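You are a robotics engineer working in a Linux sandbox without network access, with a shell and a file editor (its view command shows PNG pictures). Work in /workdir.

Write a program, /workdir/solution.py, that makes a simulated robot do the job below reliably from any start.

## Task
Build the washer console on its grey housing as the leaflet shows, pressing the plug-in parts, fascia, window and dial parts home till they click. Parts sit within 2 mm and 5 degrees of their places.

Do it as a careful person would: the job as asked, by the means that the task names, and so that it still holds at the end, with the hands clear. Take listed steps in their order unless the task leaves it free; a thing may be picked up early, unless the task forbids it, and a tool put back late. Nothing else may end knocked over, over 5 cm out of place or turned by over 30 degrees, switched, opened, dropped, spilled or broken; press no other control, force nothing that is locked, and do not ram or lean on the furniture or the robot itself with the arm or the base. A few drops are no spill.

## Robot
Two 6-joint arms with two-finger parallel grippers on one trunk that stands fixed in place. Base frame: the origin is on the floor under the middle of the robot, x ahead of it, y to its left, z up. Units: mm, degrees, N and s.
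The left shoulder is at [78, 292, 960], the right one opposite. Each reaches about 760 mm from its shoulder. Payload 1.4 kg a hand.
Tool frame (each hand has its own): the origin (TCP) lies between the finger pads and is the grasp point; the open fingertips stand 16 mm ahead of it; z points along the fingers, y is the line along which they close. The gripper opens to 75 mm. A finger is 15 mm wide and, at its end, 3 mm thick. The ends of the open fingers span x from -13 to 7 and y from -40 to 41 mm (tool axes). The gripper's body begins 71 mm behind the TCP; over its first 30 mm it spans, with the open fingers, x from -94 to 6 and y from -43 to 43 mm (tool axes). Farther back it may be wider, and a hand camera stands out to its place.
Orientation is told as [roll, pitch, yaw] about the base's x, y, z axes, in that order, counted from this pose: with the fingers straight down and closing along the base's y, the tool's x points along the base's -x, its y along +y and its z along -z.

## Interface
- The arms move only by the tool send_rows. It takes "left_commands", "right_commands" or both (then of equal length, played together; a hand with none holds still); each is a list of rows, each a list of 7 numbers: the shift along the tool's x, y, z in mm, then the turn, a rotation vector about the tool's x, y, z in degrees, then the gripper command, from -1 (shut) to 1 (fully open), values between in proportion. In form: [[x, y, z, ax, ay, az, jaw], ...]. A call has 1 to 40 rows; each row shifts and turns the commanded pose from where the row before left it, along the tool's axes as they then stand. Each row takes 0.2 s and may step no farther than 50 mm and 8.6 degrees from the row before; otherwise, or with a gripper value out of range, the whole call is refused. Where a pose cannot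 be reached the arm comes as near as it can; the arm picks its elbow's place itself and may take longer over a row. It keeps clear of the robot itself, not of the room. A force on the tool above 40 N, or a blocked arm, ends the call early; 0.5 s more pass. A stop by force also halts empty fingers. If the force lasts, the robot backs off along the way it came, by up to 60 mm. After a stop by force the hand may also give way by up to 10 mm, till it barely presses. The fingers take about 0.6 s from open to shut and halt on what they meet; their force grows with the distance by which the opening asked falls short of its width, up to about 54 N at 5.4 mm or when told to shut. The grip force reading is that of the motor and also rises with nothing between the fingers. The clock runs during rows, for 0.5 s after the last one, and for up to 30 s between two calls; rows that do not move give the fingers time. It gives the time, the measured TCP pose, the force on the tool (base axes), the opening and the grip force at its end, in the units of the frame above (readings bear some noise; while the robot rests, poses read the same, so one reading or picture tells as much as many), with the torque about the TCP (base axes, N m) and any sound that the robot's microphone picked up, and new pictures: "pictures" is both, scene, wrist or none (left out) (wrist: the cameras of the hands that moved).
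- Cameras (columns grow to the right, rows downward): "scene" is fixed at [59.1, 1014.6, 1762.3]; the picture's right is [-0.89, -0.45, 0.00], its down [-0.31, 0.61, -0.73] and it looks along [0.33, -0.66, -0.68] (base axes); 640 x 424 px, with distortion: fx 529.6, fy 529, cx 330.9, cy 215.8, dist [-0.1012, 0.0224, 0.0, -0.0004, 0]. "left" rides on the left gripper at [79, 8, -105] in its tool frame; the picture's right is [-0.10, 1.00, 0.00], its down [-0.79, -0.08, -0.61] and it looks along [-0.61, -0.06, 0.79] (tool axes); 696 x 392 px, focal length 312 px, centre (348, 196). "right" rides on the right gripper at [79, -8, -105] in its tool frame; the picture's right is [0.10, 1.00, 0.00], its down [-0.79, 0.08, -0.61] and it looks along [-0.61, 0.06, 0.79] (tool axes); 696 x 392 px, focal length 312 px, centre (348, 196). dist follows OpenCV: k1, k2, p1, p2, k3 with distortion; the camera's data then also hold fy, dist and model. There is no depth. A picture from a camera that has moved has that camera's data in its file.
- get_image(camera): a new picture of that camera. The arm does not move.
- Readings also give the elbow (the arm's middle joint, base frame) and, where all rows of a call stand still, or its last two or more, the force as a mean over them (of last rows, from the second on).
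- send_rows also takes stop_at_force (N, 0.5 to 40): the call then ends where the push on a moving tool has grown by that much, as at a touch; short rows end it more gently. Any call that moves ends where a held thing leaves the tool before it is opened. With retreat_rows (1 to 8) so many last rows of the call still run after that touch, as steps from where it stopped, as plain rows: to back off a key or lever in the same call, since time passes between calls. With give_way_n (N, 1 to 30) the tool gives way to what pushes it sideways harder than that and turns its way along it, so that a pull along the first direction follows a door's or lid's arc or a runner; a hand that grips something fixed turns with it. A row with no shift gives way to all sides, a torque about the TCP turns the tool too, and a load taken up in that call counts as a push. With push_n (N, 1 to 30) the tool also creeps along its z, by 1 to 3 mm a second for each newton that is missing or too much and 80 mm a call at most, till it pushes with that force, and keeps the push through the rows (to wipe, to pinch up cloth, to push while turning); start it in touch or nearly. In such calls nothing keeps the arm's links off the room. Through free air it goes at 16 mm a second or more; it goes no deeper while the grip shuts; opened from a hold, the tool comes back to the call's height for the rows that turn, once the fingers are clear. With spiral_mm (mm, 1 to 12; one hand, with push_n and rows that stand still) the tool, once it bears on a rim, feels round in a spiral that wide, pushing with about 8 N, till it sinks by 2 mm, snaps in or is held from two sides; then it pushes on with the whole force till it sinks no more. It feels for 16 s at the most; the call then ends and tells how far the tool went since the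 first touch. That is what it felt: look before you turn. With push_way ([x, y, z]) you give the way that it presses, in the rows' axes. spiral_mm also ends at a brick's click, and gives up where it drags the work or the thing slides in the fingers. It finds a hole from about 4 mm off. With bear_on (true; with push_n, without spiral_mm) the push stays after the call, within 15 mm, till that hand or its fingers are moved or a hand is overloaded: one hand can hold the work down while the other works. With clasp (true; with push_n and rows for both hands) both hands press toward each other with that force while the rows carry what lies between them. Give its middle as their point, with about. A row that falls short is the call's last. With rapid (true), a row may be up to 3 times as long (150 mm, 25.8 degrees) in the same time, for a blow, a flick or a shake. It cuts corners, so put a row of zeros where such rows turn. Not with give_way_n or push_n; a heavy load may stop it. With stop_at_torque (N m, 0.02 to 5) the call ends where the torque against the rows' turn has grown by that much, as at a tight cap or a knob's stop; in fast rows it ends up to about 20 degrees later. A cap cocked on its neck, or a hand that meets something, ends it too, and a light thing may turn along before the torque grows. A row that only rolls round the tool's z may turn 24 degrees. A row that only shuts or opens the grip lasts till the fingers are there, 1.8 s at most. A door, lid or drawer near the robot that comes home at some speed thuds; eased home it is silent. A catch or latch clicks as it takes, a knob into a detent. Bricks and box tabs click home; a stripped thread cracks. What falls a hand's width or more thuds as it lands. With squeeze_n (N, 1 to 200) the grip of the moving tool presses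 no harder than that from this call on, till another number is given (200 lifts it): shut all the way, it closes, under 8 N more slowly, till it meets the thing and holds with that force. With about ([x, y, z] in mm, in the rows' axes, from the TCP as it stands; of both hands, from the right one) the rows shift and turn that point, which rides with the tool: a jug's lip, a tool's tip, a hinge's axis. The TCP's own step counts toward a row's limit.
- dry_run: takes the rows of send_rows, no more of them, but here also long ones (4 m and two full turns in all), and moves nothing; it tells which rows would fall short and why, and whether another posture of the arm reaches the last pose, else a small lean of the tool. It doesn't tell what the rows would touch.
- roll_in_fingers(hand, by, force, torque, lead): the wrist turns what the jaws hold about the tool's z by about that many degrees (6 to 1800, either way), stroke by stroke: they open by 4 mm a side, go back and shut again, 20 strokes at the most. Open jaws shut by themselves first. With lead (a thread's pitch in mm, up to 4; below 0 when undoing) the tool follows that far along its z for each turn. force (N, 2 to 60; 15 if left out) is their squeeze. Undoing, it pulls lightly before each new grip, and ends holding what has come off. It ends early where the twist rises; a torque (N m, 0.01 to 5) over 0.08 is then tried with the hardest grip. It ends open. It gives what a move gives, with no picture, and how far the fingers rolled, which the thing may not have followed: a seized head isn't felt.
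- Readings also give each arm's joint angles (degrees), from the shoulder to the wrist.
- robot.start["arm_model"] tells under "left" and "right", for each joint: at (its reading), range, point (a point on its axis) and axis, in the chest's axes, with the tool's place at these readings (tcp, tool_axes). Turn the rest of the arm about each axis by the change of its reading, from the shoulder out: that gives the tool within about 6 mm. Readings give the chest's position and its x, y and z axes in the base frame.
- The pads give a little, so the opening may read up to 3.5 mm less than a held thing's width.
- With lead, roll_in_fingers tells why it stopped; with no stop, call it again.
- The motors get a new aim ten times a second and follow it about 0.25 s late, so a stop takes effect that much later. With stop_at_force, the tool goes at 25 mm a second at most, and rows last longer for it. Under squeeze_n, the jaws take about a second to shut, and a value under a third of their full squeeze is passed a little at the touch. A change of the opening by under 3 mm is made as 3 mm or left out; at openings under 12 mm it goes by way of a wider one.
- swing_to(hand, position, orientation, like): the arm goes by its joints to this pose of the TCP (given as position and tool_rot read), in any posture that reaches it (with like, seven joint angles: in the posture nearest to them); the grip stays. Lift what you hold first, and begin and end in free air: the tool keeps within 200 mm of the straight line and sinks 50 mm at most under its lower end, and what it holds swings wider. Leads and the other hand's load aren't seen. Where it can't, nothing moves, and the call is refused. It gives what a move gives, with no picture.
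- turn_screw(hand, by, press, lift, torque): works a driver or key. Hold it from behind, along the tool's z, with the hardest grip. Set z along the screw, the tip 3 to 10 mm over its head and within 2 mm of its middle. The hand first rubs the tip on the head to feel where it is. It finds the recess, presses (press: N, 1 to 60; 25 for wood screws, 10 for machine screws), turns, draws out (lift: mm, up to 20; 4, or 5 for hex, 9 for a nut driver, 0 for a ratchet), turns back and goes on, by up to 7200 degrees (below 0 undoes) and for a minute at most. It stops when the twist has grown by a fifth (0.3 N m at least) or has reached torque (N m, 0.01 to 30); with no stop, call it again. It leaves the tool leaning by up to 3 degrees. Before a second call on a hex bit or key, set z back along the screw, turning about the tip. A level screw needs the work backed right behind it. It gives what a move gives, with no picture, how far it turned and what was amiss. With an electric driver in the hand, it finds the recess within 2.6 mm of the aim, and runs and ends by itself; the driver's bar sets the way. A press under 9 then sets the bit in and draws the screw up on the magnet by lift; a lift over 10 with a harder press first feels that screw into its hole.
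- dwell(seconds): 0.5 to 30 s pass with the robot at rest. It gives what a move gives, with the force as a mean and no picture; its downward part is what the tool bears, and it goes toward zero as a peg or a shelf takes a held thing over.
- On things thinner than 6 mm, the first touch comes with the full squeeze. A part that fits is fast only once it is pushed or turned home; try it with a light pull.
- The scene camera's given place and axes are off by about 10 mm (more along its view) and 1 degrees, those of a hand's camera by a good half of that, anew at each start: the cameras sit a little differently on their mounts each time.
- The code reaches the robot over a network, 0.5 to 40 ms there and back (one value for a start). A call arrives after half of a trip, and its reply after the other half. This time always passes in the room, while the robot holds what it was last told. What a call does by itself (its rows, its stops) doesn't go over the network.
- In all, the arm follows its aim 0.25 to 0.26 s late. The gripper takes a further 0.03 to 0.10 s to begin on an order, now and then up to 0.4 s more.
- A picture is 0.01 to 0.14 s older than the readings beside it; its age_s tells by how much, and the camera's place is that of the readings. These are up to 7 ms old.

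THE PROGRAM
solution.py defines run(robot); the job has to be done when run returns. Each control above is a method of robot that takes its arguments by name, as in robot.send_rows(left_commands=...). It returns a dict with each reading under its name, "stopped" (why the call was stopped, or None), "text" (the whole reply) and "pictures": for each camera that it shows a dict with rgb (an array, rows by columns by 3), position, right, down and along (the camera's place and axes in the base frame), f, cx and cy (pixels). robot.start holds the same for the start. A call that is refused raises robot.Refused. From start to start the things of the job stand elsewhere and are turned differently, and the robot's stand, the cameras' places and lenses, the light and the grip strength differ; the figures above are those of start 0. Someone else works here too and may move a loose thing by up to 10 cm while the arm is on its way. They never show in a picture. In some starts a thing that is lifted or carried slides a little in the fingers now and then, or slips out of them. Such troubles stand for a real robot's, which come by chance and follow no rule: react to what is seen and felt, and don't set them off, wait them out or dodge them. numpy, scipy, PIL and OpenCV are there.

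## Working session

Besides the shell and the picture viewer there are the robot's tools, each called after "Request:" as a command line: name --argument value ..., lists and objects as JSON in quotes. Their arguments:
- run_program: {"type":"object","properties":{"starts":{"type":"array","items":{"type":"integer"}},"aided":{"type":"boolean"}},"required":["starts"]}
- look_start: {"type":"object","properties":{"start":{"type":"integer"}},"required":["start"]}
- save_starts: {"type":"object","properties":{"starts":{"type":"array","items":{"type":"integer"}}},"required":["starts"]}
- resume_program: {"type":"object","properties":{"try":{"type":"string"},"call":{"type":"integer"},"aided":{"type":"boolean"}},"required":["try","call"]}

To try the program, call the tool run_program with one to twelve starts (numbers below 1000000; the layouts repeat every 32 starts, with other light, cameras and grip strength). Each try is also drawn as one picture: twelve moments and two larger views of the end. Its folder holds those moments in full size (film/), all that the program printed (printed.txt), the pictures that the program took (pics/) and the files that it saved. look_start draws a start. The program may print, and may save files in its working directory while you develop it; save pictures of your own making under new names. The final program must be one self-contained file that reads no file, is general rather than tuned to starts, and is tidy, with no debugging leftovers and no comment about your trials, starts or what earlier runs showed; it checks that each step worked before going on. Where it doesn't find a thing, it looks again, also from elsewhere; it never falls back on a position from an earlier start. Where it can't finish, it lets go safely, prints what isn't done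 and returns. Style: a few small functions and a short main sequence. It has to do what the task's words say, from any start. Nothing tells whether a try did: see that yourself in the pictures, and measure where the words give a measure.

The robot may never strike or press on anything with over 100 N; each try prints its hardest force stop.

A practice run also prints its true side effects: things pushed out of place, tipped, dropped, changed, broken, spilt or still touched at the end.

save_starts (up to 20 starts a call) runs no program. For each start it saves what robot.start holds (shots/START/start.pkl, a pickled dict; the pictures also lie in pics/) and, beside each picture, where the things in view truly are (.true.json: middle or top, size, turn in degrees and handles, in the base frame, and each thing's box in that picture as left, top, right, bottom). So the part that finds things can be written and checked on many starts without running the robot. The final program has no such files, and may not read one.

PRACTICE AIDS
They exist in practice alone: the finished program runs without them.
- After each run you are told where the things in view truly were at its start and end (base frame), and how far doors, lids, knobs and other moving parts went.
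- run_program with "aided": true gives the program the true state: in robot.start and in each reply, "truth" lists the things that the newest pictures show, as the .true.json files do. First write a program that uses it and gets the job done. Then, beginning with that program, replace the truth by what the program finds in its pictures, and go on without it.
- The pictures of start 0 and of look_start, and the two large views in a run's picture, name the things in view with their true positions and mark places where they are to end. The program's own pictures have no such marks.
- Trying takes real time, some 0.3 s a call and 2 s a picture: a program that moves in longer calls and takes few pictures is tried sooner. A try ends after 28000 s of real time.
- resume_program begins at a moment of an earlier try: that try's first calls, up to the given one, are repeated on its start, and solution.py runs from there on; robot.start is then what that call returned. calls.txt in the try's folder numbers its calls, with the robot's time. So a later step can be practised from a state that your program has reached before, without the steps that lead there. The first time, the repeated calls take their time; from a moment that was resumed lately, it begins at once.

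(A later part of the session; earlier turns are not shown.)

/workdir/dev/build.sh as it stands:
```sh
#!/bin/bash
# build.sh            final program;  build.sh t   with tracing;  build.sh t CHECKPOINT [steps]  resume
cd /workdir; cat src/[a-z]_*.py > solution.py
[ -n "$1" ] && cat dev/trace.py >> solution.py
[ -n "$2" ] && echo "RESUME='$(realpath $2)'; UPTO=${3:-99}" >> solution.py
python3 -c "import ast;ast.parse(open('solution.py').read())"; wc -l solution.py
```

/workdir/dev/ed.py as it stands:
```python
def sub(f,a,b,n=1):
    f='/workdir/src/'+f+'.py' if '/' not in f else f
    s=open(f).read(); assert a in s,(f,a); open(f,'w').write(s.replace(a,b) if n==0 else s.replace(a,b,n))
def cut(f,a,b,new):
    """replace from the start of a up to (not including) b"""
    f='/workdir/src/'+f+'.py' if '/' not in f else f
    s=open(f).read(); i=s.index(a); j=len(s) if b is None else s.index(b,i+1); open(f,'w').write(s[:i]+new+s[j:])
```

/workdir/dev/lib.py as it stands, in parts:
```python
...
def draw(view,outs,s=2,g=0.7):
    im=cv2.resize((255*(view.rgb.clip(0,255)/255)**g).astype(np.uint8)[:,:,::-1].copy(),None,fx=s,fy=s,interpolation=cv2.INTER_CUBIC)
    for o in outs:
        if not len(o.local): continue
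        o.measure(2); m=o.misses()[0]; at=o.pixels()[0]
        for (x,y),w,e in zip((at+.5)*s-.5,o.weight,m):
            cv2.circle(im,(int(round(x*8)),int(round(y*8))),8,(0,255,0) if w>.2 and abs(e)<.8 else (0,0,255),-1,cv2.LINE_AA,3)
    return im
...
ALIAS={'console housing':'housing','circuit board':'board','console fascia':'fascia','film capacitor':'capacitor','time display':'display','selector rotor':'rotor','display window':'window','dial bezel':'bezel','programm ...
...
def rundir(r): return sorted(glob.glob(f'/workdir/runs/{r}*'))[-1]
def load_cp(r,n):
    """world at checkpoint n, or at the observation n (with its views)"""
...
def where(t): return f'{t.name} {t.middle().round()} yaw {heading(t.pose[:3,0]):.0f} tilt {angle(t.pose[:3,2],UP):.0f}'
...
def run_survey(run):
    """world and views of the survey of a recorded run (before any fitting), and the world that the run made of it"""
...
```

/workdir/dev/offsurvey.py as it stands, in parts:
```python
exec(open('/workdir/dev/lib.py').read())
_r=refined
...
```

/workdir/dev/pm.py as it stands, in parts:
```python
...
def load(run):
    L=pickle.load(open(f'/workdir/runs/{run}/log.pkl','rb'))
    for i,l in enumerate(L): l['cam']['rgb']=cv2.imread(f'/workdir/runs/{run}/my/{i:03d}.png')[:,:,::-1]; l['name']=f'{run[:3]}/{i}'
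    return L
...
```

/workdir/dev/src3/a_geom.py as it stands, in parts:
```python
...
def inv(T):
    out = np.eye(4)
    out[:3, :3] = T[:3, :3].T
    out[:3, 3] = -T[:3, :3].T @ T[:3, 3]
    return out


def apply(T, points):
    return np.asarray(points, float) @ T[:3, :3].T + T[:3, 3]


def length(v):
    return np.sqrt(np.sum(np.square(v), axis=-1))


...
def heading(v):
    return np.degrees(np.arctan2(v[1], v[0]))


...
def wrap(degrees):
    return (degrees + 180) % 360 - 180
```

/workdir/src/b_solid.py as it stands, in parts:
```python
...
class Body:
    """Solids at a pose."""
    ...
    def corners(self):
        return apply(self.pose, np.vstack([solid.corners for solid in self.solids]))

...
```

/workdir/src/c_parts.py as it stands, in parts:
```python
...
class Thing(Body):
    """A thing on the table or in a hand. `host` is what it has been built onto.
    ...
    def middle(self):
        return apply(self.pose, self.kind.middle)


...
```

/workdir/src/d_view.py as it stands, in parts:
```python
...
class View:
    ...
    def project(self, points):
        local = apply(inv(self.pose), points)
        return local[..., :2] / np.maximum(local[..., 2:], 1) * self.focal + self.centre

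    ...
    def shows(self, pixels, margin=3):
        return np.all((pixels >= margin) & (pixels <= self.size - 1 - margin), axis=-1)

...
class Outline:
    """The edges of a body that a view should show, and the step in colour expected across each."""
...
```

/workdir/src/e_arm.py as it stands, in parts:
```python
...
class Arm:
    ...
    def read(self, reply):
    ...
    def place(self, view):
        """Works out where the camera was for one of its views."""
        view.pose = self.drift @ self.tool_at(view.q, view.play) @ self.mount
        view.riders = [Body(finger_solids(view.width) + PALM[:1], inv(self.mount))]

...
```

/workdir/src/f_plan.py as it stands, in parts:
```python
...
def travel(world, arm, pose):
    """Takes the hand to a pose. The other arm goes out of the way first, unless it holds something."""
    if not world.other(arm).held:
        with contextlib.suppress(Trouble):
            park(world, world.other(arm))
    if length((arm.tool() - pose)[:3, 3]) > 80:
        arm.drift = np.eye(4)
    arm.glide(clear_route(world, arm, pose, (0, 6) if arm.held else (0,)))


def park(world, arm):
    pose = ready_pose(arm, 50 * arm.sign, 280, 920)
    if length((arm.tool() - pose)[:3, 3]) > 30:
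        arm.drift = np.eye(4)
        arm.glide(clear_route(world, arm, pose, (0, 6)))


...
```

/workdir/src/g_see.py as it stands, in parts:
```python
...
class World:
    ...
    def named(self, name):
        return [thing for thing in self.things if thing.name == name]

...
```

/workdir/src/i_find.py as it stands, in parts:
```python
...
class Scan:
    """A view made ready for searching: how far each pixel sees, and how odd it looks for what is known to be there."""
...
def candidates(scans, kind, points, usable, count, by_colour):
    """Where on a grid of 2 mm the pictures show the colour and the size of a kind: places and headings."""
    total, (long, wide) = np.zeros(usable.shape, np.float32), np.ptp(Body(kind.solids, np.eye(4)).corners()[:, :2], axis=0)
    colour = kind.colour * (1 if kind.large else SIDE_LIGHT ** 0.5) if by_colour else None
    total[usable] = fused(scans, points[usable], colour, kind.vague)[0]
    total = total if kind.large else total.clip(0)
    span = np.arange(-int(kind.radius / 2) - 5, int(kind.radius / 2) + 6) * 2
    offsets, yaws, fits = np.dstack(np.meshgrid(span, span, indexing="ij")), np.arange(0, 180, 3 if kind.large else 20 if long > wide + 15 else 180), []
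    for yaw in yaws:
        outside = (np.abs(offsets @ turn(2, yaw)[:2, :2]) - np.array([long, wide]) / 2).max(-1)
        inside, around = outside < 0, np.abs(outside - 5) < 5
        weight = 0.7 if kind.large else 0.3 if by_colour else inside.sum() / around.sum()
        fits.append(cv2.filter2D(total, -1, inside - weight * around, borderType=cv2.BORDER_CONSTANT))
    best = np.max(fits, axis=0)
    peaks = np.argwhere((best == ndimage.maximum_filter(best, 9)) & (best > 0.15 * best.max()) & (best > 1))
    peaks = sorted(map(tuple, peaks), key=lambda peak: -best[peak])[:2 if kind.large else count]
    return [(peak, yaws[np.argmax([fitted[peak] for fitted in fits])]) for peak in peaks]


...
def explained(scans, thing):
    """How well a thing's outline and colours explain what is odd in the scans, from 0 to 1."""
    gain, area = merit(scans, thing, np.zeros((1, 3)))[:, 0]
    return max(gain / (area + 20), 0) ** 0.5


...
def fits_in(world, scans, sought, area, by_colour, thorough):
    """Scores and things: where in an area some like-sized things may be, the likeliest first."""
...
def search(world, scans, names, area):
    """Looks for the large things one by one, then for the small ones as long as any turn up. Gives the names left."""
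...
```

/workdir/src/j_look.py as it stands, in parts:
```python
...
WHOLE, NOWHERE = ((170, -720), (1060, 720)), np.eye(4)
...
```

```bash
cat /tmp/bash_jobs.1000/38113e9b071e/stdout
```

```text
047_start104 | low:[('fascia', 0.33), ('board', 0.34), ('grey key', 0.35), ('window', 0.32), ('rotor', 0.29)] | bin [741. 522. 802.] yaw 2 tilt 0 | 84s
047_start106 | buzzer [352. -95. 747.] off [-283. -143.   -0.] 1 | low:[('board', 0.29), ('buzzer', 0.25), ('window', 0.35)] | bin [793. 469. 802.] yaw 1 tilt 0 | 96s
050_start108 | low:[('window', 0.34)] | bin [788. 523. 802.] yaw 2 tilt 0 | 89s
050_start110 | low:[] | bin [793. 471. 802.] yaw 2 tilt 0 | 95s
053_start112 | low:[] | bin [740. 567. 802.] yaw 2 tilt 0 | 94s
053_start114 | low:[('window', 0.35)] | bin [792. 370. 802.] yaw 2 tilt 0 | 92s
056_start116 | low:[] | bin [740. 418. 802.] yaw 1 tilt 0 | 99s
056_start120 | low:[('grey key', 0.35), ('cap', 0.32), ('window', 0.32)] | bin [791. 466. 802.] yaw 1 tilt 0 | 96s
047_start105 | low:[('key frame', 0.3), ('rotor', 0.26), ('window', 0.29)] | bin [734. 522. 802.] yaw 2 tilt 0 | 96s
047_start107 | low:[('board', 0.3)] | bin [742. 471. 802.] yaw 2 tilt 0 | 99s
050_start109 | low:[('board', 0.33), ('rotor', 0.36), ('window', 0.36)] | bin [734. 468. 802.] yaw 1 tilt 0 | 92s
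050_start111 | grey key [210. -56. 754.] off [-117.   38.    8.] 89 | low:[('board', 0.33), ('buzzer', 0.36), ('rotor', 0.36), ('cap', 0.32)] | bin [740. 473. 802.] yaw 1 tilt 0 | 97s
053_start113 | low:[('window', 0.34)] | bin [788. 477. 802.] yaw 2 tilt 0 | 94s
053_start115 | low:[('window', 0.35)] | bin [793. 420. 802.] yaw 2 tilt 0 | 95s
056_start118 | window [ 563. -241.  755.] off [-143. -702.   10.] 2 | low:[('cap', 0.31)] | bin [786. 519. 802.] yaw 2 tilt 0 | 96s
056_start122 | window [ 480. -188.  754.] off [-226. -699.   10.] 2 | low:[('fascia', 0.36), ('board', 0.33), ('rotor', 0.36), ('window', 0.33)] | bin [791. 573. 802.] yaw 2 tilt 0 | 91s
```

```bash
cd /workdir; export OMP_NUM_THREADS=1; cat > dev/cand.py <<'E'
exec(open('/workdir/dev/lib.py').read())
run,name=sys.argv[1:3]
w,V,ref=run_survey(run); th,fl=pickle.load(open(f'/workdir/dev/off{run}.pkl','rb')); w.things=[Thing(*x) for x in th]; w.table=ref.table
for a,f in zip(w.arms,fl): a.flaws,a.mount=f
for v in V: v.arm.place(v)
print('run  ',[where(t) for t in ref.named(name)]); print('now  ',[where(t) for t in w.named(name)])
n=run.split('start')[1]
print('truth',{tuple(t['centre'])+(t['tilt'],) for f in glob.glob(f'/workdir/shots/{n}/pics/*.true.json') for t in json.load(open(f)) if ALIAS.get(t['name'],t['name'].replace(' push',''))==name})
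k=len(w.named(name)); found=w.named(name); w.things=[t for t in w.things if t.name!=name]; S=[Scan(v,w.things) for v in V]
for bc,th in ((True,False),(True,True),(False,True)):
    print('  ',bc,th,[(round(float(s),2),where(t)[len(name):]) for s,t in fits_in(w,S,[Thing(name,np.eye(4))]*k,WHOLE,bc,th) if t][:5])
ims=[]
for t in found+ref.named(name):
    row=[]
    for v in sorted(V,key=lambda v:length(v.pose[:3,3]-t.middle())):
        p=v.project(t.middle())
        if v.shows(p,5) and (t.middle()-v.pose[:3,3])@v.pose[:3,2]>30 and len(row)<7:
            im=cv2.copyMakeBorder(draw(v,[Outline(v,t,w.things)],3),90,90,90,90,0); x,y=(p*3).astype(int); row.append(im[y:y+180,x:x+180])
    ims.append(np.hstack(row+[np.zeros((180,180,3),np.uint8)]*(7-len(row))))
cv2.imwrite(sys.argv[3],np.vstack(ims))
E
python3 dev/cand.py 047_start106 buzzer v/a.png > /tmp/a.txt & python3 dev/cand.py 050_start111 "grey key" v/b.png; wait; cat /tmp/a.txt
```

```text
run   ['grey key [209. -57. 754.] yaw 10 tilt 1', 'grey key [ 243. -242.  754.] yaw 19 tilt 1', 'grey key [327. -94. 747.] yaw 91 tilt 90']
now   ['grey key [210. 166. 754.] yaw -18 tilt 1', 'grey key [ 244. -242.  754.] yaw -18 tilt 1', 'grey key [210. -56. 754.] yaw 11 tilt 1']
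run   ['buzzer [635.  48. 748.] yaw -19 tilt 1']
now   ['buzzer [352. -95. 747.] yaw 5 tilt 1']Traceback (most recent call last):
  File "/workdir/dev/cand.py", line 8, in <module>
    print('truth',{tuple(t['centre'])+(t['tilt'],) for f in glob.glob(f'/workdir/shots/{n}/pics/*.true.json') for t in json.load(open(f)) if ALIAS.get(t['name'],t['name'].replace(' push',''))==name})
                                                                                                                                                       ~^^^^^^^^
TypeError: string indices must be integers, not 'str'
Traceback (most recent call last):
  File "/workdir/dev/cand.py", line 8, in <module>
    print('truth',{tuple(t['centre'])+(t['tilt'],) for f in glob.glob(f'/workdir/shots/{n}/pics/*.true.json') for t in json.load(open(f)) if ALIAS.get(t['name'],t['name'].replace(' push',''))==name})
                                                                                                                                                       ~^^^^^^^^
TypeError: string indices must be integers, not 'str'
```

View /workdir/v/a.png

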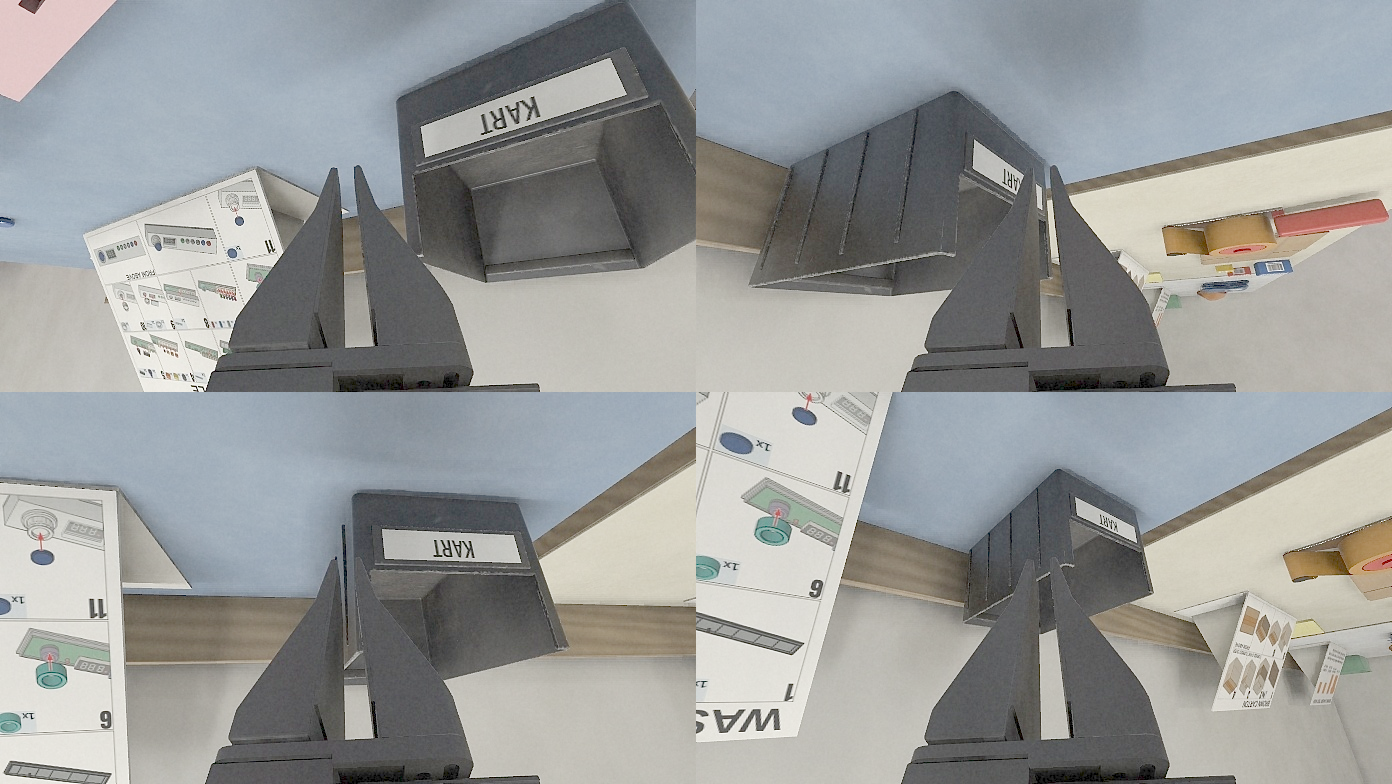

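View /workdir/v/b.png

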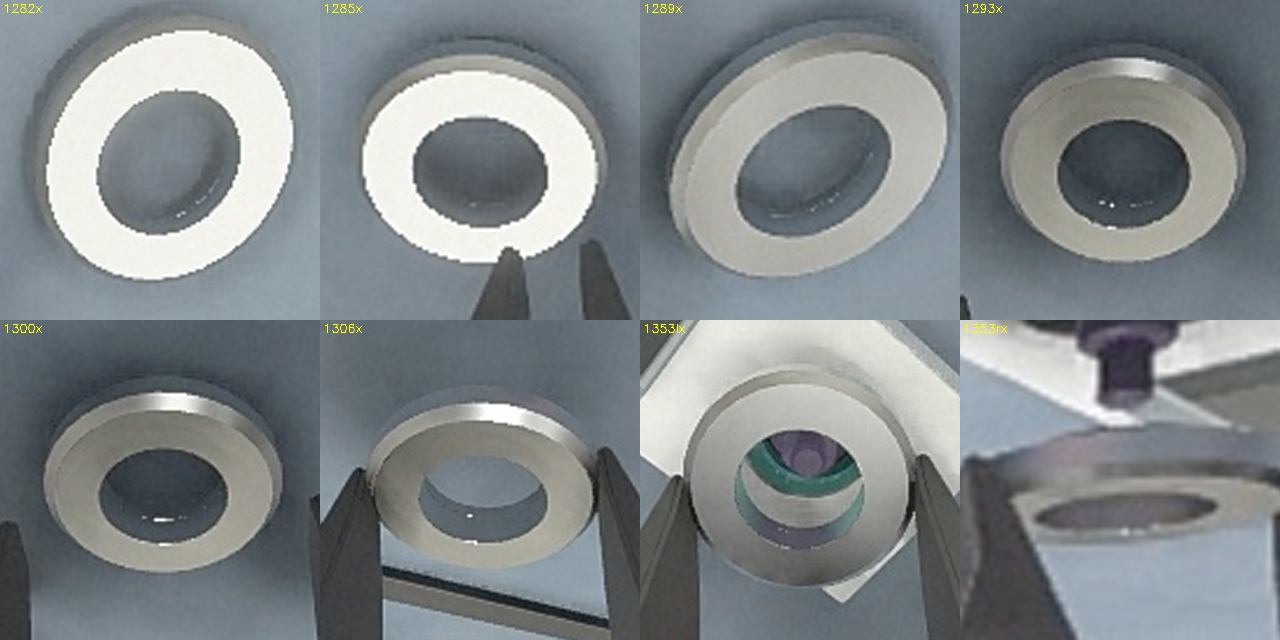

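```bash
cd /workdir; export OMP_NUM_THREADS=1; sed -i "s/for t in json.load(open(f)) if/for t in json.load(open(f))['things'] if/" dev/cand.py; python3 -c "
import json;print(json.load(open('shots/106/pics/000_left.true.json')).keys())"; python3 - <<'E'
exec(open('/workdir/dev/lib.py').read())
for run in open('dev/runs16.txt').read().split():
    d=rundir(run); cps=sorted(int(f.split('cp_')[1][:-4]) for f in glob.glob(d+'/cp_*.pkl'))
    b=load_cp(run,62).named('board')[0]; r=load_cp(run,cps[min(2,len(cps)-1)]).named('board rest')
    print(run,where(b),[(apply(inv(b.pose),x.pose[:3,3]).round(1),round(wrap(2*(heading(x.pose[:3,0])-heading(b.pose[:3,0])))/2,1)) for x in r])
E
python3 dev/cand.py 047_start106 buzzer v/a.png
```

```text
dict_keys(['time_s', 'things'])
047_start104 board [315.  50. 763.] yaw -90 tilt 0 [(array([ -0.2,   0.8, -12.5]), np.float64(0.0))]
047_start105 board [281.  87. 763.] yaw -94 tilt 0 [(array([ -0.2,   0.1, -12.4]), np.float64(0.0))]
047_start106 board [343.  44. 763.] yaw -73 tilt 0 [(array([ 46.2,  -9.7, -12.3]), np.float64(-6.0))]
047_start107 board [323.  15. 763.] yaw -93 tilt 0 [(array([ -0.1,  -0.4, -12.4]), np.float64(0.0))]
050_start108 board [ 249. -174.  751.] yaw 91 tilt 0 [(array([ 221.2, -121.7,   -0.7]), np.float64(-1.3))]
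050_start109 board [287.  35. 763.] yaw -90 tilt 0 [(array([  0.2,  -0.4, -12.4]), np.float64(-0.0))]
050_start110 board [351.  -4. 763.] yaw -92 tilt 0 [(array([  0.1,   0.1, -12.3]), np.float64(0.1))]
050_start111 board [325.  61. 762.] yaw -91 tilt 3 [(array([65.6,  3.1, -8.8]), np.float64(3.5))]
053_start112 board [324. 101. 763.] yaw -92 tilt 0 []
053_start113 board [338. -48. 763.] yaw -93 tilt 0 []
053_start114 board [ 343. -162.  763.] yaw -95 tilt 0 []
053_start115 board [367. -52. 763.] yaw -90 tilt 0 [(array([  0.3,   0.2, -12.5]), np.float64(0.1))]
056_start116 board [316. -49. 763.] yaw -90 tilt 0 [(array([  0.1,  -0. , -12.5]), np.float64(0.0))]
056_start118 board [353. -58. 762.] yaw -87 tilt 4 [(array([-107.8,   19.1,  -19.5]), np.float64(-5.9))]
056_start120 board [365.  11. 763.] yaw -86 tilt 0 [(array([  0.3,   0.1, -12.3]), np.float64(0.1))]
056_start122 board [379.  87. 763.] yaw -89 tilt 0 [(array([-14.5,  -5.9, -12.4]), np.float64(-3.9))]
run   ['buzzer [635.  48. 748.] yaw -19 tilt 1']
now   ['buzzer [352. -95. 747.] yaw 5 tilt 1']
truth {(634.0, 49.0, 748.0, 0)}
   True False [(0.41, ' [633.  47. 748.] yaw 0 tilt 0'), (0.25, ' [353. -95. 748.] yaw -0 tilt 0'), (0.07, ' [ 907. -210.  747.] yaw 140 tilt 90'), (0.06, ' [907. 272. 747.] yaw 40 tilt 90')]
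   True True [(0.41, ' [633.  47. 748.] yaw 0 tilt 0'), (0.26, ' [351. -95. 746.] yaw 0 tilt 14'), (0.07, ' [ 907. -210.  747.] yaw 140 tilt 90'), (0.06, ' [907. 272. 747.] yaw 40 tilt 90')]
   False True [(0.41, ' [633.  47. 748.] yaw 0 tilt 0'), (0.26, ' [351. -95. 746.] yaw 0 tilt 14'), (0.07, ' [ 911. -213.  747.] yaw 21 tilt 90'), (0.06, ' [910. 275. 747.] yaw 141 tilt 90')]
```

View /workdir/v/a.png

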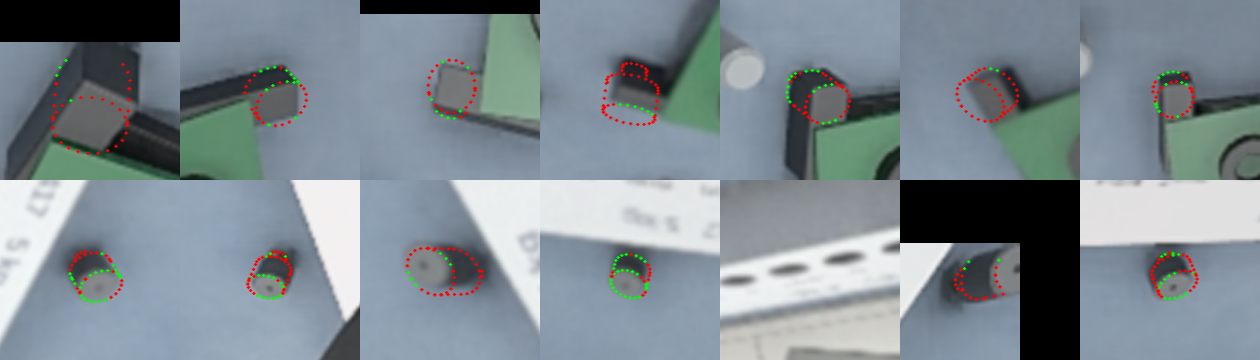

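```bash
cd /workdir; export OMP_NUM_THREADS=1; python3 - <<'E'
import re,glob,collections,numpy as np
S=collections.defaultdict(list)
for f in glob.glob('runs/05[3-6]*/log.txt')+glob.glob('runs/050*/log.txt'):
    for l in open(f):
        m=re.search(r'(\d+)\s+found (.*?) \[.*best ([\d.]+)',l)
        if m: S[m[2]].append((float(m[3]),f.split('/')[1][:3]+'_'+f.split('start')[1].split('/')[0]+':'+m[1]))
for k,v in S.items():
    v.sort(); print(k,len(v),'median',v[len(v)//2][0],[x for x in v if x[0]<0.4][:9])
E
for r in 053_start112 053_start113 053_start114; do grep -n -A8 "DONE board" runs/$r/log.txt; done
```

```text
board 26 median 0.56 [(0.38, '055_21:144'), (0.38, '055_21:191')]
housing 24 median 0.69 [(0.38, '054_23:132')]
key frame 23 median 0.66 [(0.3, '054_23:499')]
relay 67 median 0.64 [(0.37, '056_116:372')]
capacitor 32 median 0.61 []
buzzer 18 median 0.5 [(0.32, '050_111:467'), (0.35, '050_110:507'), (0.38, '053_114:484')]
display 23 median 0.66 []
rotor 35 median 0.42 [(0.27, '056_122:608'), (0.28, '056_118:724'), (0.3, '054_23:1166'), (0.34, '053_114:702'), (0.34, '056_118:679'), (0.35, '053_112:617'), (0.36, '056_116:833'), (0.37, '054_25:843'), (0.38, '050_109:505')]
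light ring 16 median 0.54 [(0.31, '054_25:1002'), (0.35, '054_25:970'), (0.38, '054_23:1322')]
red key 19 median 0.58 []
blue key 18 median 0.53 [(0.36, '054_23:1535'), (0.39, '054_25:1153')]
grey key 53 median 0.49 [(0.32, '054_25:1299'), (0.36, '054_23:1710'), (0.37, '054_25:1655'), (0.38, '054_23:1747'), (0.38, '056_116:1082'), (0.39, '054_25:1597'), (0.39, '054_25:1665'), (0.39, '056_120:934')]
green key 17 median 0.55 [(0.38, '054_23:1988')]
fascia 22 median 0.69 []
window 25 median 0.41 [(0.25, '056_118:1153'), (0.26, '050_108:1259'), (0.29, '056_122:1047'), (0.3, '053_112:1269'), (0.34, '053_112:1132'), (0.37, '050_109:990'), (0.37, '050_110:1106')]
bezel 22 median 0.47 [(0.33, '054_23:2427'), (0.37, '056_122:1256'), (0.38, '056_120:1187'), (0.39, '054_25:2260')]
knob 16 median 0.59 []
cap 17 median 0.38 [(0.31, '050_110:1382'), (0.32, '054_25:2499'), (0.33, '054_25:2560'), (0.36, '054_25:2457'), (0.37, '050_110:1433'), (0.37, '053_115:1179'), (0.37, '054_23:2633'), (0.37, '054_25:2509'), (0.38, '056_116:1486')]
30: 114 CHECKPOINT DONE board cpu 118 real 321 mem 623
31- 117       obs l drift [-0.6 -0.4  1.   0.2  0.2 -0.1]
32- 120       obs l drift [ 0.2 -0.3  0.2 -0.1 -0.   0.1]
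33- 123       obs l drift [-0.2  0.1 -0.1  0.   0.1 -0.1]
34- 126       obs l drift [ 0.3  0.1 -1.   0.2 -0.1  0.2]
35- 130       obs l drift [ 0.2 -0.9 -0.1  0.   0.1  0. ]
36- 133       obs l drift [ 0.  -0.2 -0.9 -0.1 -0.   0.1]
37- 133   found key frame [575. 433. 746.] yaw 179 tilt 0 moved 0.4 0 best 0.64
38- 133 MOVE key frame left w 22 cost 0.1 final leans 20 20
30: 117 CHECKPOINT DONE board cpu 116 real 318 mem 623
31- 121       obs r drift [ 0.3  1.  -0.1 -0.1 -0.1  0. ]
32- 125       obs r drift [-0.5  0.   0.1  0.2  0.  -0. ]
33- 128       obs r drift [-0.  -0.3 -0.7  0.  -0.2  0. ]
34- 133       obs l drift [ 0.1 -0.6  0.4  0.2  0.   0.1]
35- 137       obs l drift [-0.3  0.2  0.5 -0.1 -0.2  0.1]
36- 140       obs l drift [ 0.4  0.3  0.4  0.1 -0.1  0.1]
37- 140   found key frame [608. 336. 746.] yaw 78 tilt 0 moved 0.6 0 best 0.71
38- 140 MOVE key frame left w 22 cost 0.6 via [500. 462.] tilt 0 leans 25 25
33: 119 CHECKPOINT DONE board cpu 121 real 327 mem 623
34- 119 TROUBLE no clear way for the left arm [286. -91. 842.] [240. 514. 920.] [ 458. -134.  806.] route route route none
35- 119 TROUBLE no clear way for the right arm [ 459. -133.  807.] [ 344. -164.  869.] [286. -91. 842.] route route route route
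36- 119 TROUBLE no clear way for the left arm [286. -91. 842.] [240. 514. 920.] [ 459. -133.  807.] route route route none
37- 119 TROUBLE no clear way for the right arm [ 459. -133.  807.] [ 327. -110.  912.] [286. -91. 842.] route route route route
38- 119 TROUBLE no clear way for the left arm [286. -91. 842.] [240. 514. 920.] [ 459. -133.  807.] route route route none
39- 119 TROUBLE no clear way for the right arm [ 459. -133.  807.] [ 291. -178.  912.] [286. -91. 842.] route route route route
40- 119 TROUBLE no clear way for the left arm [286. -91. 842.] [240. 514. 920.] [ 459. -133.  807.] route route route none
41- 119 TROUBLE no clear way for the right arm [ 459. -133.  807.] [474. -46. 880.] [286. -91. 842.] route route route route
```

```bash
cd /workdir; export OMP_NUM_THREADS=1; sed -n 20,34p runs/053_start114/log.txt | cut -c1-200; echo ...; grep -v "clear way" runs/053_start114/log.txt | sed -n 34,44p | cut -c1-200; grep -c "clear way" runs/05[36]*/log.txt; for r in runs/056*; do echo $r; grep "clear way" $r/log.txt | awk '{print $1}' | uniq -c | tr '\n' ' '; echo; done
```

```text
 101     watcher [-169.2  170.   128.3]
 103       obs r drift [ 0.8  0.  -0.1  0.1  0.1  0. ] sup 0.58 l drift [-1.2 -0.6 -0.4 -0.1 -0.   0. ]
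 103     guess 0.58 [ 0.  0.  0.  0. -0.  0.]
 103     load [ 0.   0.1  0.   0.2 -0.1 -0. ] sup 0.58 base 0.55 w 17.50
 107       obs r drift [ 0.7  0.1  0.4  0.   0.  -0. ] sup 0.56 l drift [-1.2 -0.7 -0.4 -0.1 -0.  -0. ]
 111       obs r drift [ 0.6  0.5  0.2  0.   0.1 -0.1] sup 0.56 l drift [-1.3 -0.8 -0.2 -0.2  0.   0. ]
 111     lined [ 0.6 -0.3 -0.6 -0.1  0.2 -0. ]
 114       obs r drift [ 1.4  0.4  0.2 -0.  -0.1  0.1] sup 0.59 l drift [-1.3 -0.3 -0.  -0.3  0.  -0. ]
 114     misfit fit_in [0.5 0.3] [-0.4  0.3  0.1 -0.3  0.  -0. ]
 119       obs r drift [ 0.6  0.4  0.7  0.   0.1 -0. ] l drift [-1.3 -0.   0.  -0.3  0.  -0. ]
 119     guess 0.63 [-0.   0.  -0.   0.1  0.   0. ]
 119     misfit is_seated [ 0.3 -0.1] [-0.1  0.3 -0.1  0.1  0.  -0. ]
 119 TROUBLE no clear way for the left arm [286. -91. 842.] [240. 514. 920.] [ 458. -134.  806.] route route route none
 119 CHECKPOINT DONE board cpu 121 real 327 mem 623
 119 TROUBLE no clear way for the left arm [286. -91. 842.] [240. 514. 920.] [ 458. -134.  806.] route route route none
...
 132       obs l drift [-0.3 -0.2  0.4  0.4  0.1  0.1]
 136       obs l drift [ 0.3 -0.2  0.6 -0.3 -0.1 -0.1]
 139       obs l drift [ 0.2 -0.4  0.6  0.2  0.  -0.1]
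 139   found key frame [418. 259. 746.] yaw 7 tilt 0 moved 0.7 0 best 0.65
 139 MOVE key frame left w 22 cost 0.1 final leans 15 15
 143       obs l drift [ 0.9 -0.8  0.3 -0.   0.2  0. ]
 143     there edges 0.74 share 0.89 moved [-0.   0.2 -0. ]
 150       obs l drift [ 1.3 -0.6  0.8  0.   0.2  0. ]
 150     there edges 0.73 share 0.88 moved [-0.3  0.1  0. ]
 152     shut 21.50
 154       obs l drift [ 1.3 -0.6  0.8 -0.1  0.2  0. ] sup 0.74
runs/053_start112/log.txt:0
runs/053_start113/log.txt:0
runs/053_start114/log.txt:49
runs/053_start115/log.txt:5
runs/056_start116/log.txt:0
runs/056_start118/log.txt:0
runs/056_start120/log.txt:6
runs/056_start122/log.txt:2
runs/056_start116

runs/056_start118

runs/056_start120
      1 953       1 1153       1 1229       3 1278 
runs/056_start122
      2 1209 
```

```bash
cd /workdir; export OMP_NUM_THREADS=1; cat dev/refind.py; python3 - <<'E'
exec(open('/workdir/dev/lib.py').read())
ims=[]
for run,calls in (('053_start112',(117,120,123)),('053_start113',(121,125,128))):
    W=[load_cp(run,c) for c in calls]; w=W[-1]; V=[x.view for x in W]
    S=[Scan(v,w.things) for v in V]; F=fits_in(w,S,[Thing('board rest',np.eye(4))],WHOLE,True,False)
    print(run,[(round(float(s),2),where(t),round(explained(S,t),2)) for s,t in F if t])
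    ims.append(np.hstack([draw(v,[Outline(v,F[0][1],w.things)] if F and F[0][1] else [],1) for v in V]))
cv2.imwrite('v/a.png',np.vstack(ims))
E
```

```text
# refind.py RUN NAME reach call call ... : sightings from recorded views
exec(open('/workdir/dev/lib.py').read())
run,name,reach=sys.argv[1],sys.argv[2],int(sys.argv[3]); views=[]
for n in sys.argv[4:]:
    w=load_cp(run,int(n.rstrip('v'))); views.append(w.view)
t=min([t for t in w.named(name) if not t.host],key=lambda t:min(length(t.middle()-v.pose[:3,3]) for v in views)); known=[x for x in w.things if x is not t]
print(where(t)); t.fallen=True
if sys.argv[-1].endswith('v'):
    _r=refined
    def refined(s,t,*a,**k):
        r=_r(s,t,*a,**k); print('   ',round(r,2),where(t),round(explained(s,t),2)); return r
t0=time.time(); f=sightings(w,as_one([t]),known,views,t.middle()[:2]+np.array([[-1],[1]])*(reach+t.kind.radius)); print([(round(float(s),2),where(x)) for s,x in f],time.time()-t0)
if f: mont([draw(v,[Outline(v,f[0][1],known)],1) for v in views],'/workdir/v/a.png',2,1,sys.argv[4:])
053_start112 []
053_start113 [(0.62, 'board rest [338. -48. 746.] yaw 87 tilt 0', np.float64(0.83))]
```

View /workdir/v/a.png

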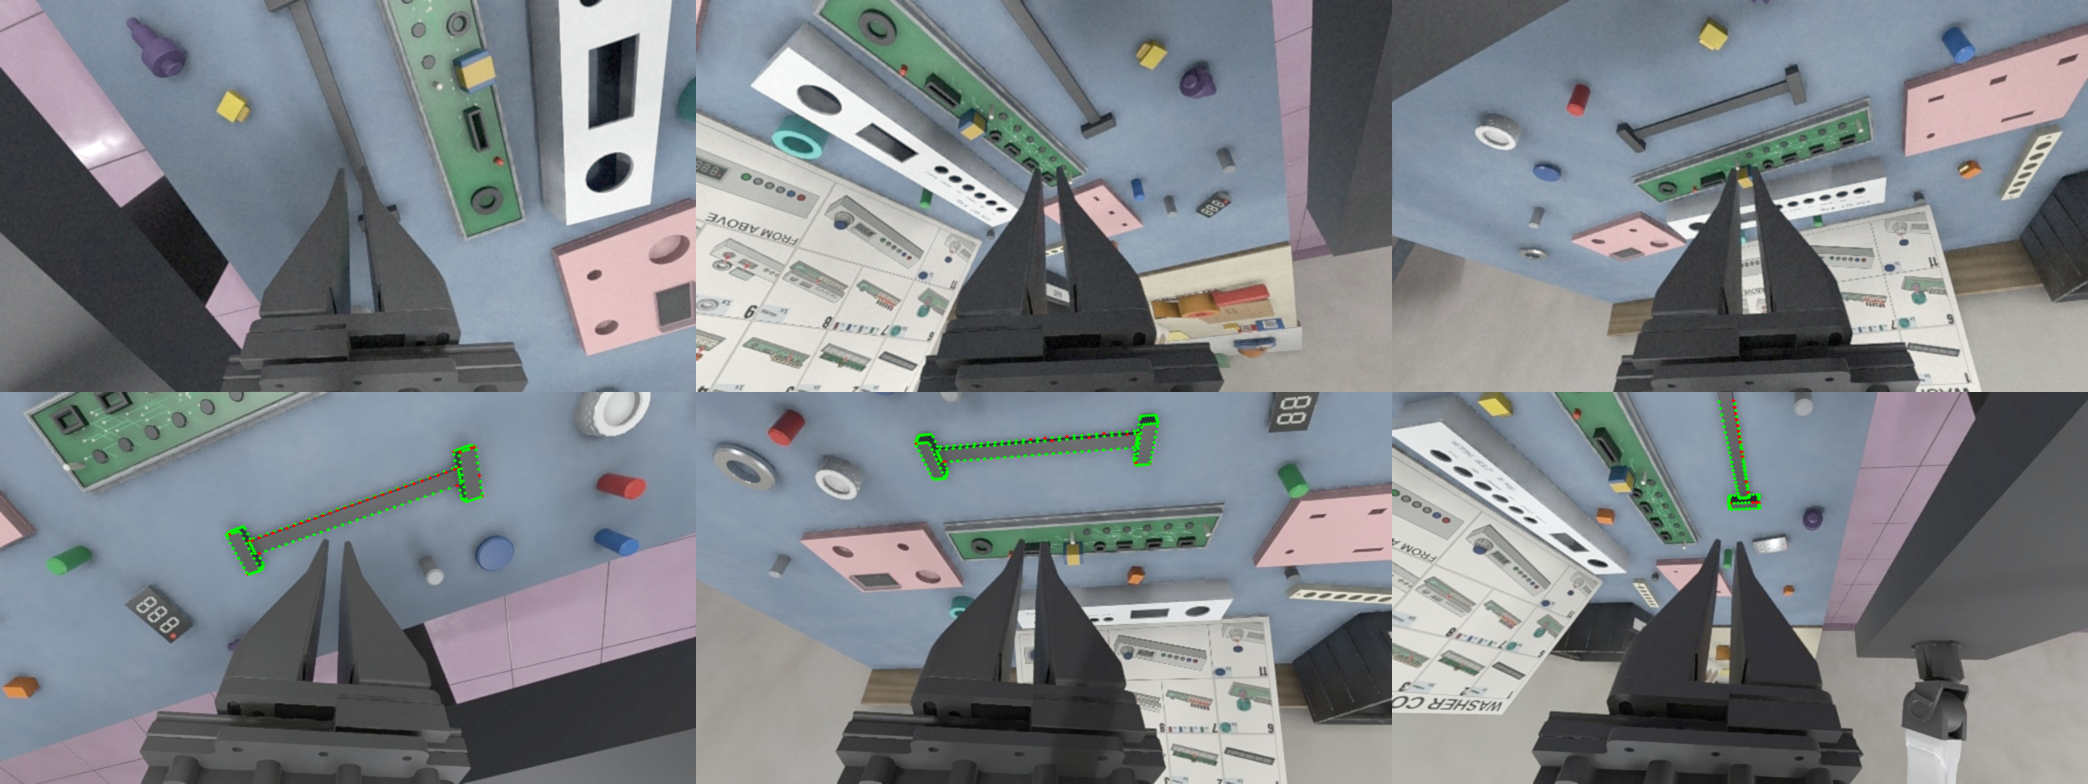

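```bash
cd /workdir; export OMP_NUM_THREADS=1; cat > /tmp/e.py <<'E'
exec(open('/workdir/dev/ed.py').read())
sub('i_find','np.ptp(Body(kind.solids, np.eye(4)).corners()[:, :2], axis=0)','np.ptp(kind.solids[0].corners[:, :2], axis=0)')
E
python3 /tmp/e.py; python3 - <<'E'
exec(open('/workdir/dev/lib.py').read())
for run,calls in (('053_start112',(117,120,123)),('053_start113',(121,125,128))):
    W=[load_cp(run,c) for c in calls]; w=W[-1]; V=[x.view for x in W]
    S=[Scan(v,w.things) for v in V]; F=fits_in(w,S,[Thing('board rest',np.eye(4))],WHOLE,True,False)
    print(run,[(round(float(s),2),where(t),round(explained(S,t),2)) for s,t in F if t])
E
awk '$1>=119 && $1<=132' runs/053_start114/log.txt | cut -c1-170 | tail -42; grep -n -B2 -A12 "clear way" dev/trace.py | sed -n 1,80p | grep -A22 "_route\|WHY=" | head -60
```

```text
053_start112 [(0.58, 'board rest [324. 101. 746.] yaw 88 tilt 0', np.float64(0.77)), (0.58, 'board rest [324. 101. 746.] yaw 88 tilt 0', np.float64(0.77))]
053_start113 [(0.62, 'board rest [338. -48. 746.] yaw 87 tilt 0', np.float64(0.83)), (0.62, 'board rest [338. -48. 746.] yaw 87 tilt 0', np.float64(0.83))]
 119       obs r drift [ 0.6  0.4  0.7  0.   0.1 -0. ] l drift [-1.3 -0.   0.  -0.3  0.  -0. ]
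 119     guess 0.63 [-0.   0.  -0.   0.1  0.   0. ]
 119     misfit is_seated [ 0.3 -0.1] [-0.1  0.3 -0.1  0.1  0.  -0. ]
 119 TROUBLE no clear way for the left arm [286. -91. 842.] [240. 514. 920.] [ 458. -134.  806.] route route route none
 119 CHECKPOINT DONE board cpu 121 real 327 mem 623
 119 TROUBLE no clear way for the left arm [286. -91. 842.] [240. 514. 920.] [ 458. -134.  806.] route route route none
 119 TROUBLE no clear way for the right arm [ 459. -133.  807.] [ 344. -164.  869.] [286. -91. 842.] route route route route
 119 TROUBLE no clear way for the left arm [286. -91. 842.] [240. 514. 920.] [ 459. -133.  807.] route route route none
 119 TROUBLE no clear way for the right arm [ 459. -133.  807.] [ 327. -110.  912.] [286. -91. 842.] route route route route
 119 TROUBLE no clear way for the left arm [286. -91. 842.] [240. 514. 920.] [ 459. -133.  807.] route route route none
 119 TROUBLE no clear way for the right arm [ 459. -133.  807.] [ 291. -178.  912.] [286. -91. 842.] route route route route
 119 TROUBLE no clear way for the left arm [286. -91. 842.] [240. 514. 920.] [ 459. -133.  807.] route route route none
 119 TROUBLE no clear way for the right arm [ 459. -133.  807.] [474. -46. 880.] [286. -91. 842.] route route route route
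 119 TROUBLE no clear way for the left arm [286. -91. 842.] [240. 514. 920.] [ 459. -133.  807.] route route route none
 122       obs r drift [ 0.5 -0.1 -0.  -0.1 -0.1 -0. ]
 127       obs r drift [ 0.6 -0.1 -0.7 -0.1 -0.3  0. ]
 132       obs l drift [-0.3 -0.2  0.4  0.4  0.1  0.1]
```

```bash
cd /workdir; export OMP_NUM_THREADS=1; cat > /tmp/e.py <<'E'
exec(open('/workdir/dev/ed.py').read())
sub('f_plan','''    """Takes the hand to a pose. The other arm goes out of the way first, unless it holds something."""
    if not world.other(arm).held:
        with contextlib.suppress(Trouble):
            park(world, world.other(arm))
''','''    """Takes the hand to a pose. The other arm goes out of the way first, unless it holds something."""
    other = world.other(arm)
    for order in () if other.held else ([other], [arm, other]):
        with contextlib.suppress(Trouble):
            for each in order:
                park(world, each)
            break
''')
E
python3 /tmp/e.py; dev/build.sh t
```

```text
2297 solution.py
```

Request:
run_program --starts '[117,119,121,123]'

```text
start 117: the program ran to its end; ended at 3269 s after 1423 calls; force stops 0; side effects: none; picture: runs/058_start117/film.png
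truly, at the start (base frame, mm): console housing middle [515.0, 108.0, 749.0], turned -88.0 degrees; circuit board middle [372.0, 114.0, 763.0], turned -88.0 degrees; key frame middle [716.0, 422.0, 746.0], turned 1.0 degrees; red push key middle [355.0, -61.0, 755.0], turned -89.0 degrees; blue push key middle [310.0, 311.0, 755.0], turned 56.0 degrees; grey push key middle [408.0, 329.0, 755.0], turned -144.0 degrees; grey push key middle [398.0, -52.0, 755.0], turned 67.0 degrees; grey push key middle [409.0, 292.0, 755.0], turned -51.0 degrees; green push key middle [366.0, 297.0, 755.0], turned 79.0 degrees; light ring middle [705.0, 162.0, 751.0], turned 42.0 degrees; console fascia middle [605.0, 100.0, 756.0], turned -90.0 degrees; relay middle [435.0, 75.0, 747.0], turned 144.0 degrees; relay middle [305.0, 5.0, 747.0], turned 152.0 degrees; film capacitor middle [304.0, 185.0, 745.0], turned 70.0 degrees; buzzer middle [316.0, 272.0, 748.0], turned 107.0 degrees; time display middle [479.0, 510.0, 746.0], turned -66.0 degrees
truly, at the end (base frame, mm): console housing middle [523.0, 108.0, 749.0], turned -90.0 degrees; red push key middle [511.0, 224.0, 768.0], turned -13.0 degrees; blue push key middle [511.0, 203.0, 768.0], turned -33.0 degrees; grey push key middle [511.0, 161.0, 768.0], turned 6.0 degrees; grey push key middle [511.0, 182.0, 768.0], turned -9.0 degrees; grey push key middle [511.0, 140.0, 768.0], turned -126.0 degrees; green push key middle [512.0, 118.0, 768.0], turned 104.0 degrees; light ring middle [522.0, -3.0, 761.0], turned 55.0 degrees; console fascia middle [523.0, 108.0, 761.0], turned -90.0 degrees; time display middle [523.0, 61.0, 764.0], turned -90.0 degrees; display window middle [523.0, 62.0, 779.0], turned -90.0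 degrees; dial bezel middle [524.0, -2.0, 779.0], turned -23.0 degrees; programme grip middle [523.0, -3.0, 794.0], turned -110.0 degrees; centre cap middle [523.0, -3.0, 805.0], turned 96.0 degrees; plug-in parts holder middle [520.0, 362.0, 746.0], turned -90.0 degrees
cpu 586 real 2297 mem 623; 1160 the window lies in its seat but has not clicked; poke window True; 1251 the bezel lies in its seat but has not clicked; poke bezel True; 1398 the cap lies in its seat but has not clicked; poke cap True

start 119: the program ran to its end; ended at 3284 s after 1444 calls; force stops 0; side effects: none; picture: runs/058_start119/film.png
truly, at the start (base frame, mm): console housing middle [402.0, -70.0, 749.0], turned -86.0 degrees; circuit board middle [314.0, -87.0, 763.0], turned -93.0 degrees; key frame middle [343.0, 344.0, 746.0], turned -160.0 degrees; red push key middle [206.0, -75.0, 755.0], turned 108.0 degrees; blue push key middle [280.0, 157.0, 755.0], turned -69.0 degrees; grey push key middle [211.0, 59.0, 755.0], turned -35.0 degrees; grey push key middle [248.0, 123.0, 755.0], turned -136.0 degrees; grey push key middle [248.0, -219.0, 755.0], turned 159.0 degrees; green push key middle [589.0, -114.0, 755.0], turned -25.0 degrees; light ring middle [503.0, -122.0, 751.0], turned 46.0 degrees; console fascia middle [560.0, 113.0, 756.0], turned -98.0 degrees; relay middle [477.0, 71.0, 747.0], turned -165.0 degrees; relay middle [318.0, 155.0, 747.0], turned 9.0 degrees; film capacitor middle [483.0, 206.0, 745.0], turned -92.0 degrees; buzzer middle [311.0, 111.0, 748.0], turned 140.0 degrees; time display middle [589.0, 307.0, 746.0], turned 73.0 degrees
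truly, at the end (base frame, mm): console housing middle [408.0, -73.0, 749.0], turned -86.0 degrees; red push key middle [389.0, 42.0, 768.0], turned -7.0 degrees; blue push key middle [391.0, 21.0, 768.0], turned 173.0 degrees; grey push key middle [392.0, 0.0, 768.0], turned -179.0 degrees; grey push key middle [393.0, -21.0, 768.0], turned 102.0 degrees; green push key middle [396.0, -63.0, 768.0], turned 24.0 degrees; console fascia middle [408.0, -73.0, 761.0], turned -86.0 degrees; time display middle [411.0, -119.0, 764.0], turned -86.0 degrees; display window middle [411.0, -119.0, 779.0], turned 94.0 degrees; dial bezel middle [415.0, -183.0, 779.0], turned 87.0 degrees; programme grip middle [416.0, -183.0, 794.0], turned 108.0 degrees; centre cap middle [416.0, -183.0, 805.0], turned 7.0 degrees; trim holder middle [417.0, -333.0, 746.0], turned -85.0 degrees; plug-in parts holder middle [420.0, 212.0, 746.0], turned -90.0 degrees; red tape gun middle [379.0, 854.0, 769.0], turned 10.0 degrees
cpu 596 real 2357 mem 623; 694 the light ring has moved; 1133 the fascia is not in the fingers

start 121: the program ran to its end; ended at 4003 s after 1762 calls; force stops 1, the hardest at 40 N; side effects: none; picture: runs/058_start121/film.png
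truly, at the start (base frame, mm): console housing middle [510.0, -27.0, 749.0], turned -90.0 degrees; circuit board middle [415.0, -48.0, 763.0], turned -85.0 degrees; key frame middle [697.0, 247.0, 746.0], turned -164.0 degrees; red push key middle [440.0, 240.0, 755.0], turned 148.0 degrees; blue push key middle [310.0, -276.0, 755.0], turned 172.0 degrees; grey push key middle [334.0, -119.0, 755.0], turned -100.0 degrees; grey push key middle [305.0, -383.0, 755.0], turned 100.0 degrees; grey push key middle [304.0, 47.0, 755.0], turned 81.0 degrees; green push key middle [365.0, -232.0, 755.0], turned -99.0 degrees; light ring middle [531.0, -460.0, 751.0], turned 64.0 degrees; console fascia middle [595.0, -47.0, 756.0], turned -90.0 degrees; relay middle [314.0, 97.0, 747.0], turned -10.0 degrees; relay middle [333.0, 156.0, 747.0], turned -61.0 degrees; film capacitor middle [398.0, 123.0, 745.0], turned 70.0 degrees; buzzer middle [322.0, 219.0, 748.0], turned -114.0 degrees; time display middle [355.0, 312.0, 746.0], turned -48.0 degrees
truly, at the end (base frame, mm): console housing middle [516.0, -30.0, 749.0], turned -90.0 degrees; circuit board middle [516.0, -30.0, 759.0], turned -90.0 degrees; red push key middle [505.0, 86.0, 768.0], turned 117.0 degrees; blue push key middle [505.0, 65.0, 768.0], turned 143.0 degrees; grey push key middle [505.0, 2.0, 768.0], turned -131.0 degrees; grey push key middle [505.0, 44.0, 768.0], turned 156.0 degrees; green push key middle [505.0, -19.0, 768.0], turned 111.0 degrees; light ring middle [516.0, -139.0, 761.0], turned -102.0 degrees; console fascia middle [516.0, -30.0, 761.0], turned -90.0 degrees; time display middle [516.0, -76.0, 764.0], turned -90.0 degrees; display window middle [516.0, -76.0, 779.0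], turned -90.0 degrees; dial bezel middle [516.0, -140.0, 779.0], turned -111.0 degrees; programme grip middle [516.0, -140.0, 794.0], turned 39.0 degrees; centre cap middle [516.0, -140.0, 805.0], turned 111.0 degrees; trim holder middle [547.0, -310.0, 746.0], turned -83.0 degrees; plug-in parts holder middle [520.0, 212.0, 746.0], turned -90.0 degrees
cpu 757 real 2911 mem 654; 385 stopped in row 3 (left hand): the arm was blocked; the commanded pose is now the measured one; 408 stopped in row 5 (left hand): the arm was blocked; the commanded pose is now the measured one; 681 the buzzer does not go in; 1503 stopped in row 4 (right hand): the force on the tool passed its limit at 40 N (the readings are from after the stop); the commanded pose is now the measured one; 1522 the bezel has moved; 1527 stopped in row 1 (right hand): the arm was blocked (hand on something outside); the commanded pose is now the measured one; 1736 the cap lies in its seat but has not clicked; poke cap True

start 123: the program ran to its end; ended at 3439 s after 1498 calls; force stops 0; side effects: none; picture: runs/058_start123/film.png
truly, at the start (base frame, mm): console housing middle [420.0, -52.0, 749.0], turned -94.0 degrees; circuit board middle [316.0, -94.0, 763.0], turned -89.0 degrees; key frame middle [511.0, 210.0, 746.0], turned -86.0 degrees; red push key middle [241.0, 71.0, 755.0], turned 54.0 degrees; blue push key middle [210.0, 264.0, 755.0], turned 46.0 degrees; grey push key middle [365.0, 383.0, 755.0], turned 63.0 degrees; grey push key middle [398.0, -421.0, 755.0], turned 34.0 degrees; green push key middle [327.0, 128.0, 755.0], turned -173.0 degrees; light ring middle [276.0, -321.0, 751.0], turned 60.0 degrees; console fascia middle [505.0, -50.0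, 756.0], turned -90.0 degrees; relay middle [555.0, 338.0, 747.0], turned -118.0 degrees; relay middle [677.0, 154.0, 747.0], turned 170.0 degrees; film capacitor middle [563.0, 133.0, 745.0], turned 168.0 degrees; buzzer middle [650.0, 214.0, 748.0], turned 166.0 degrees; time display middle [256.0, 195.0, 746.0], turned 147.0 degrees; selector rotor middle [506.0, -484.0, 750.0], turned 141.0 degrees
truly, at the end (base frame, mm): console housing middle [427.0, -53.0, 749.0], turned -93.0 degrees; console fascia middle [427.0, -53.0, 761.0], turned -93.0 degrees; display window middle [424.0, -99.0, 779.0], turned 87.0 degrees; dial bezel middle [421.0, -163.0, 779.0], turned 152.0 degrees; programme grip middle [421.0, -163.0, 794.0], turned 168.0 degrees; centre cap middle [421.0, -163.0, 805.0], turned -27.0 degrees; trim holder middle [418.0, -315.0, 746.0], turned -92.0 degrees; plug-in parts holder middle [420.0, 212.0, 746.0], turned -90.0 degrees
cpu 587 real 2319 mem 635; 559 the capacitor is not in the fingers; 978 the blue key has moved; 1472 the cap lies in its seat but has not clicked; poke cap True
```

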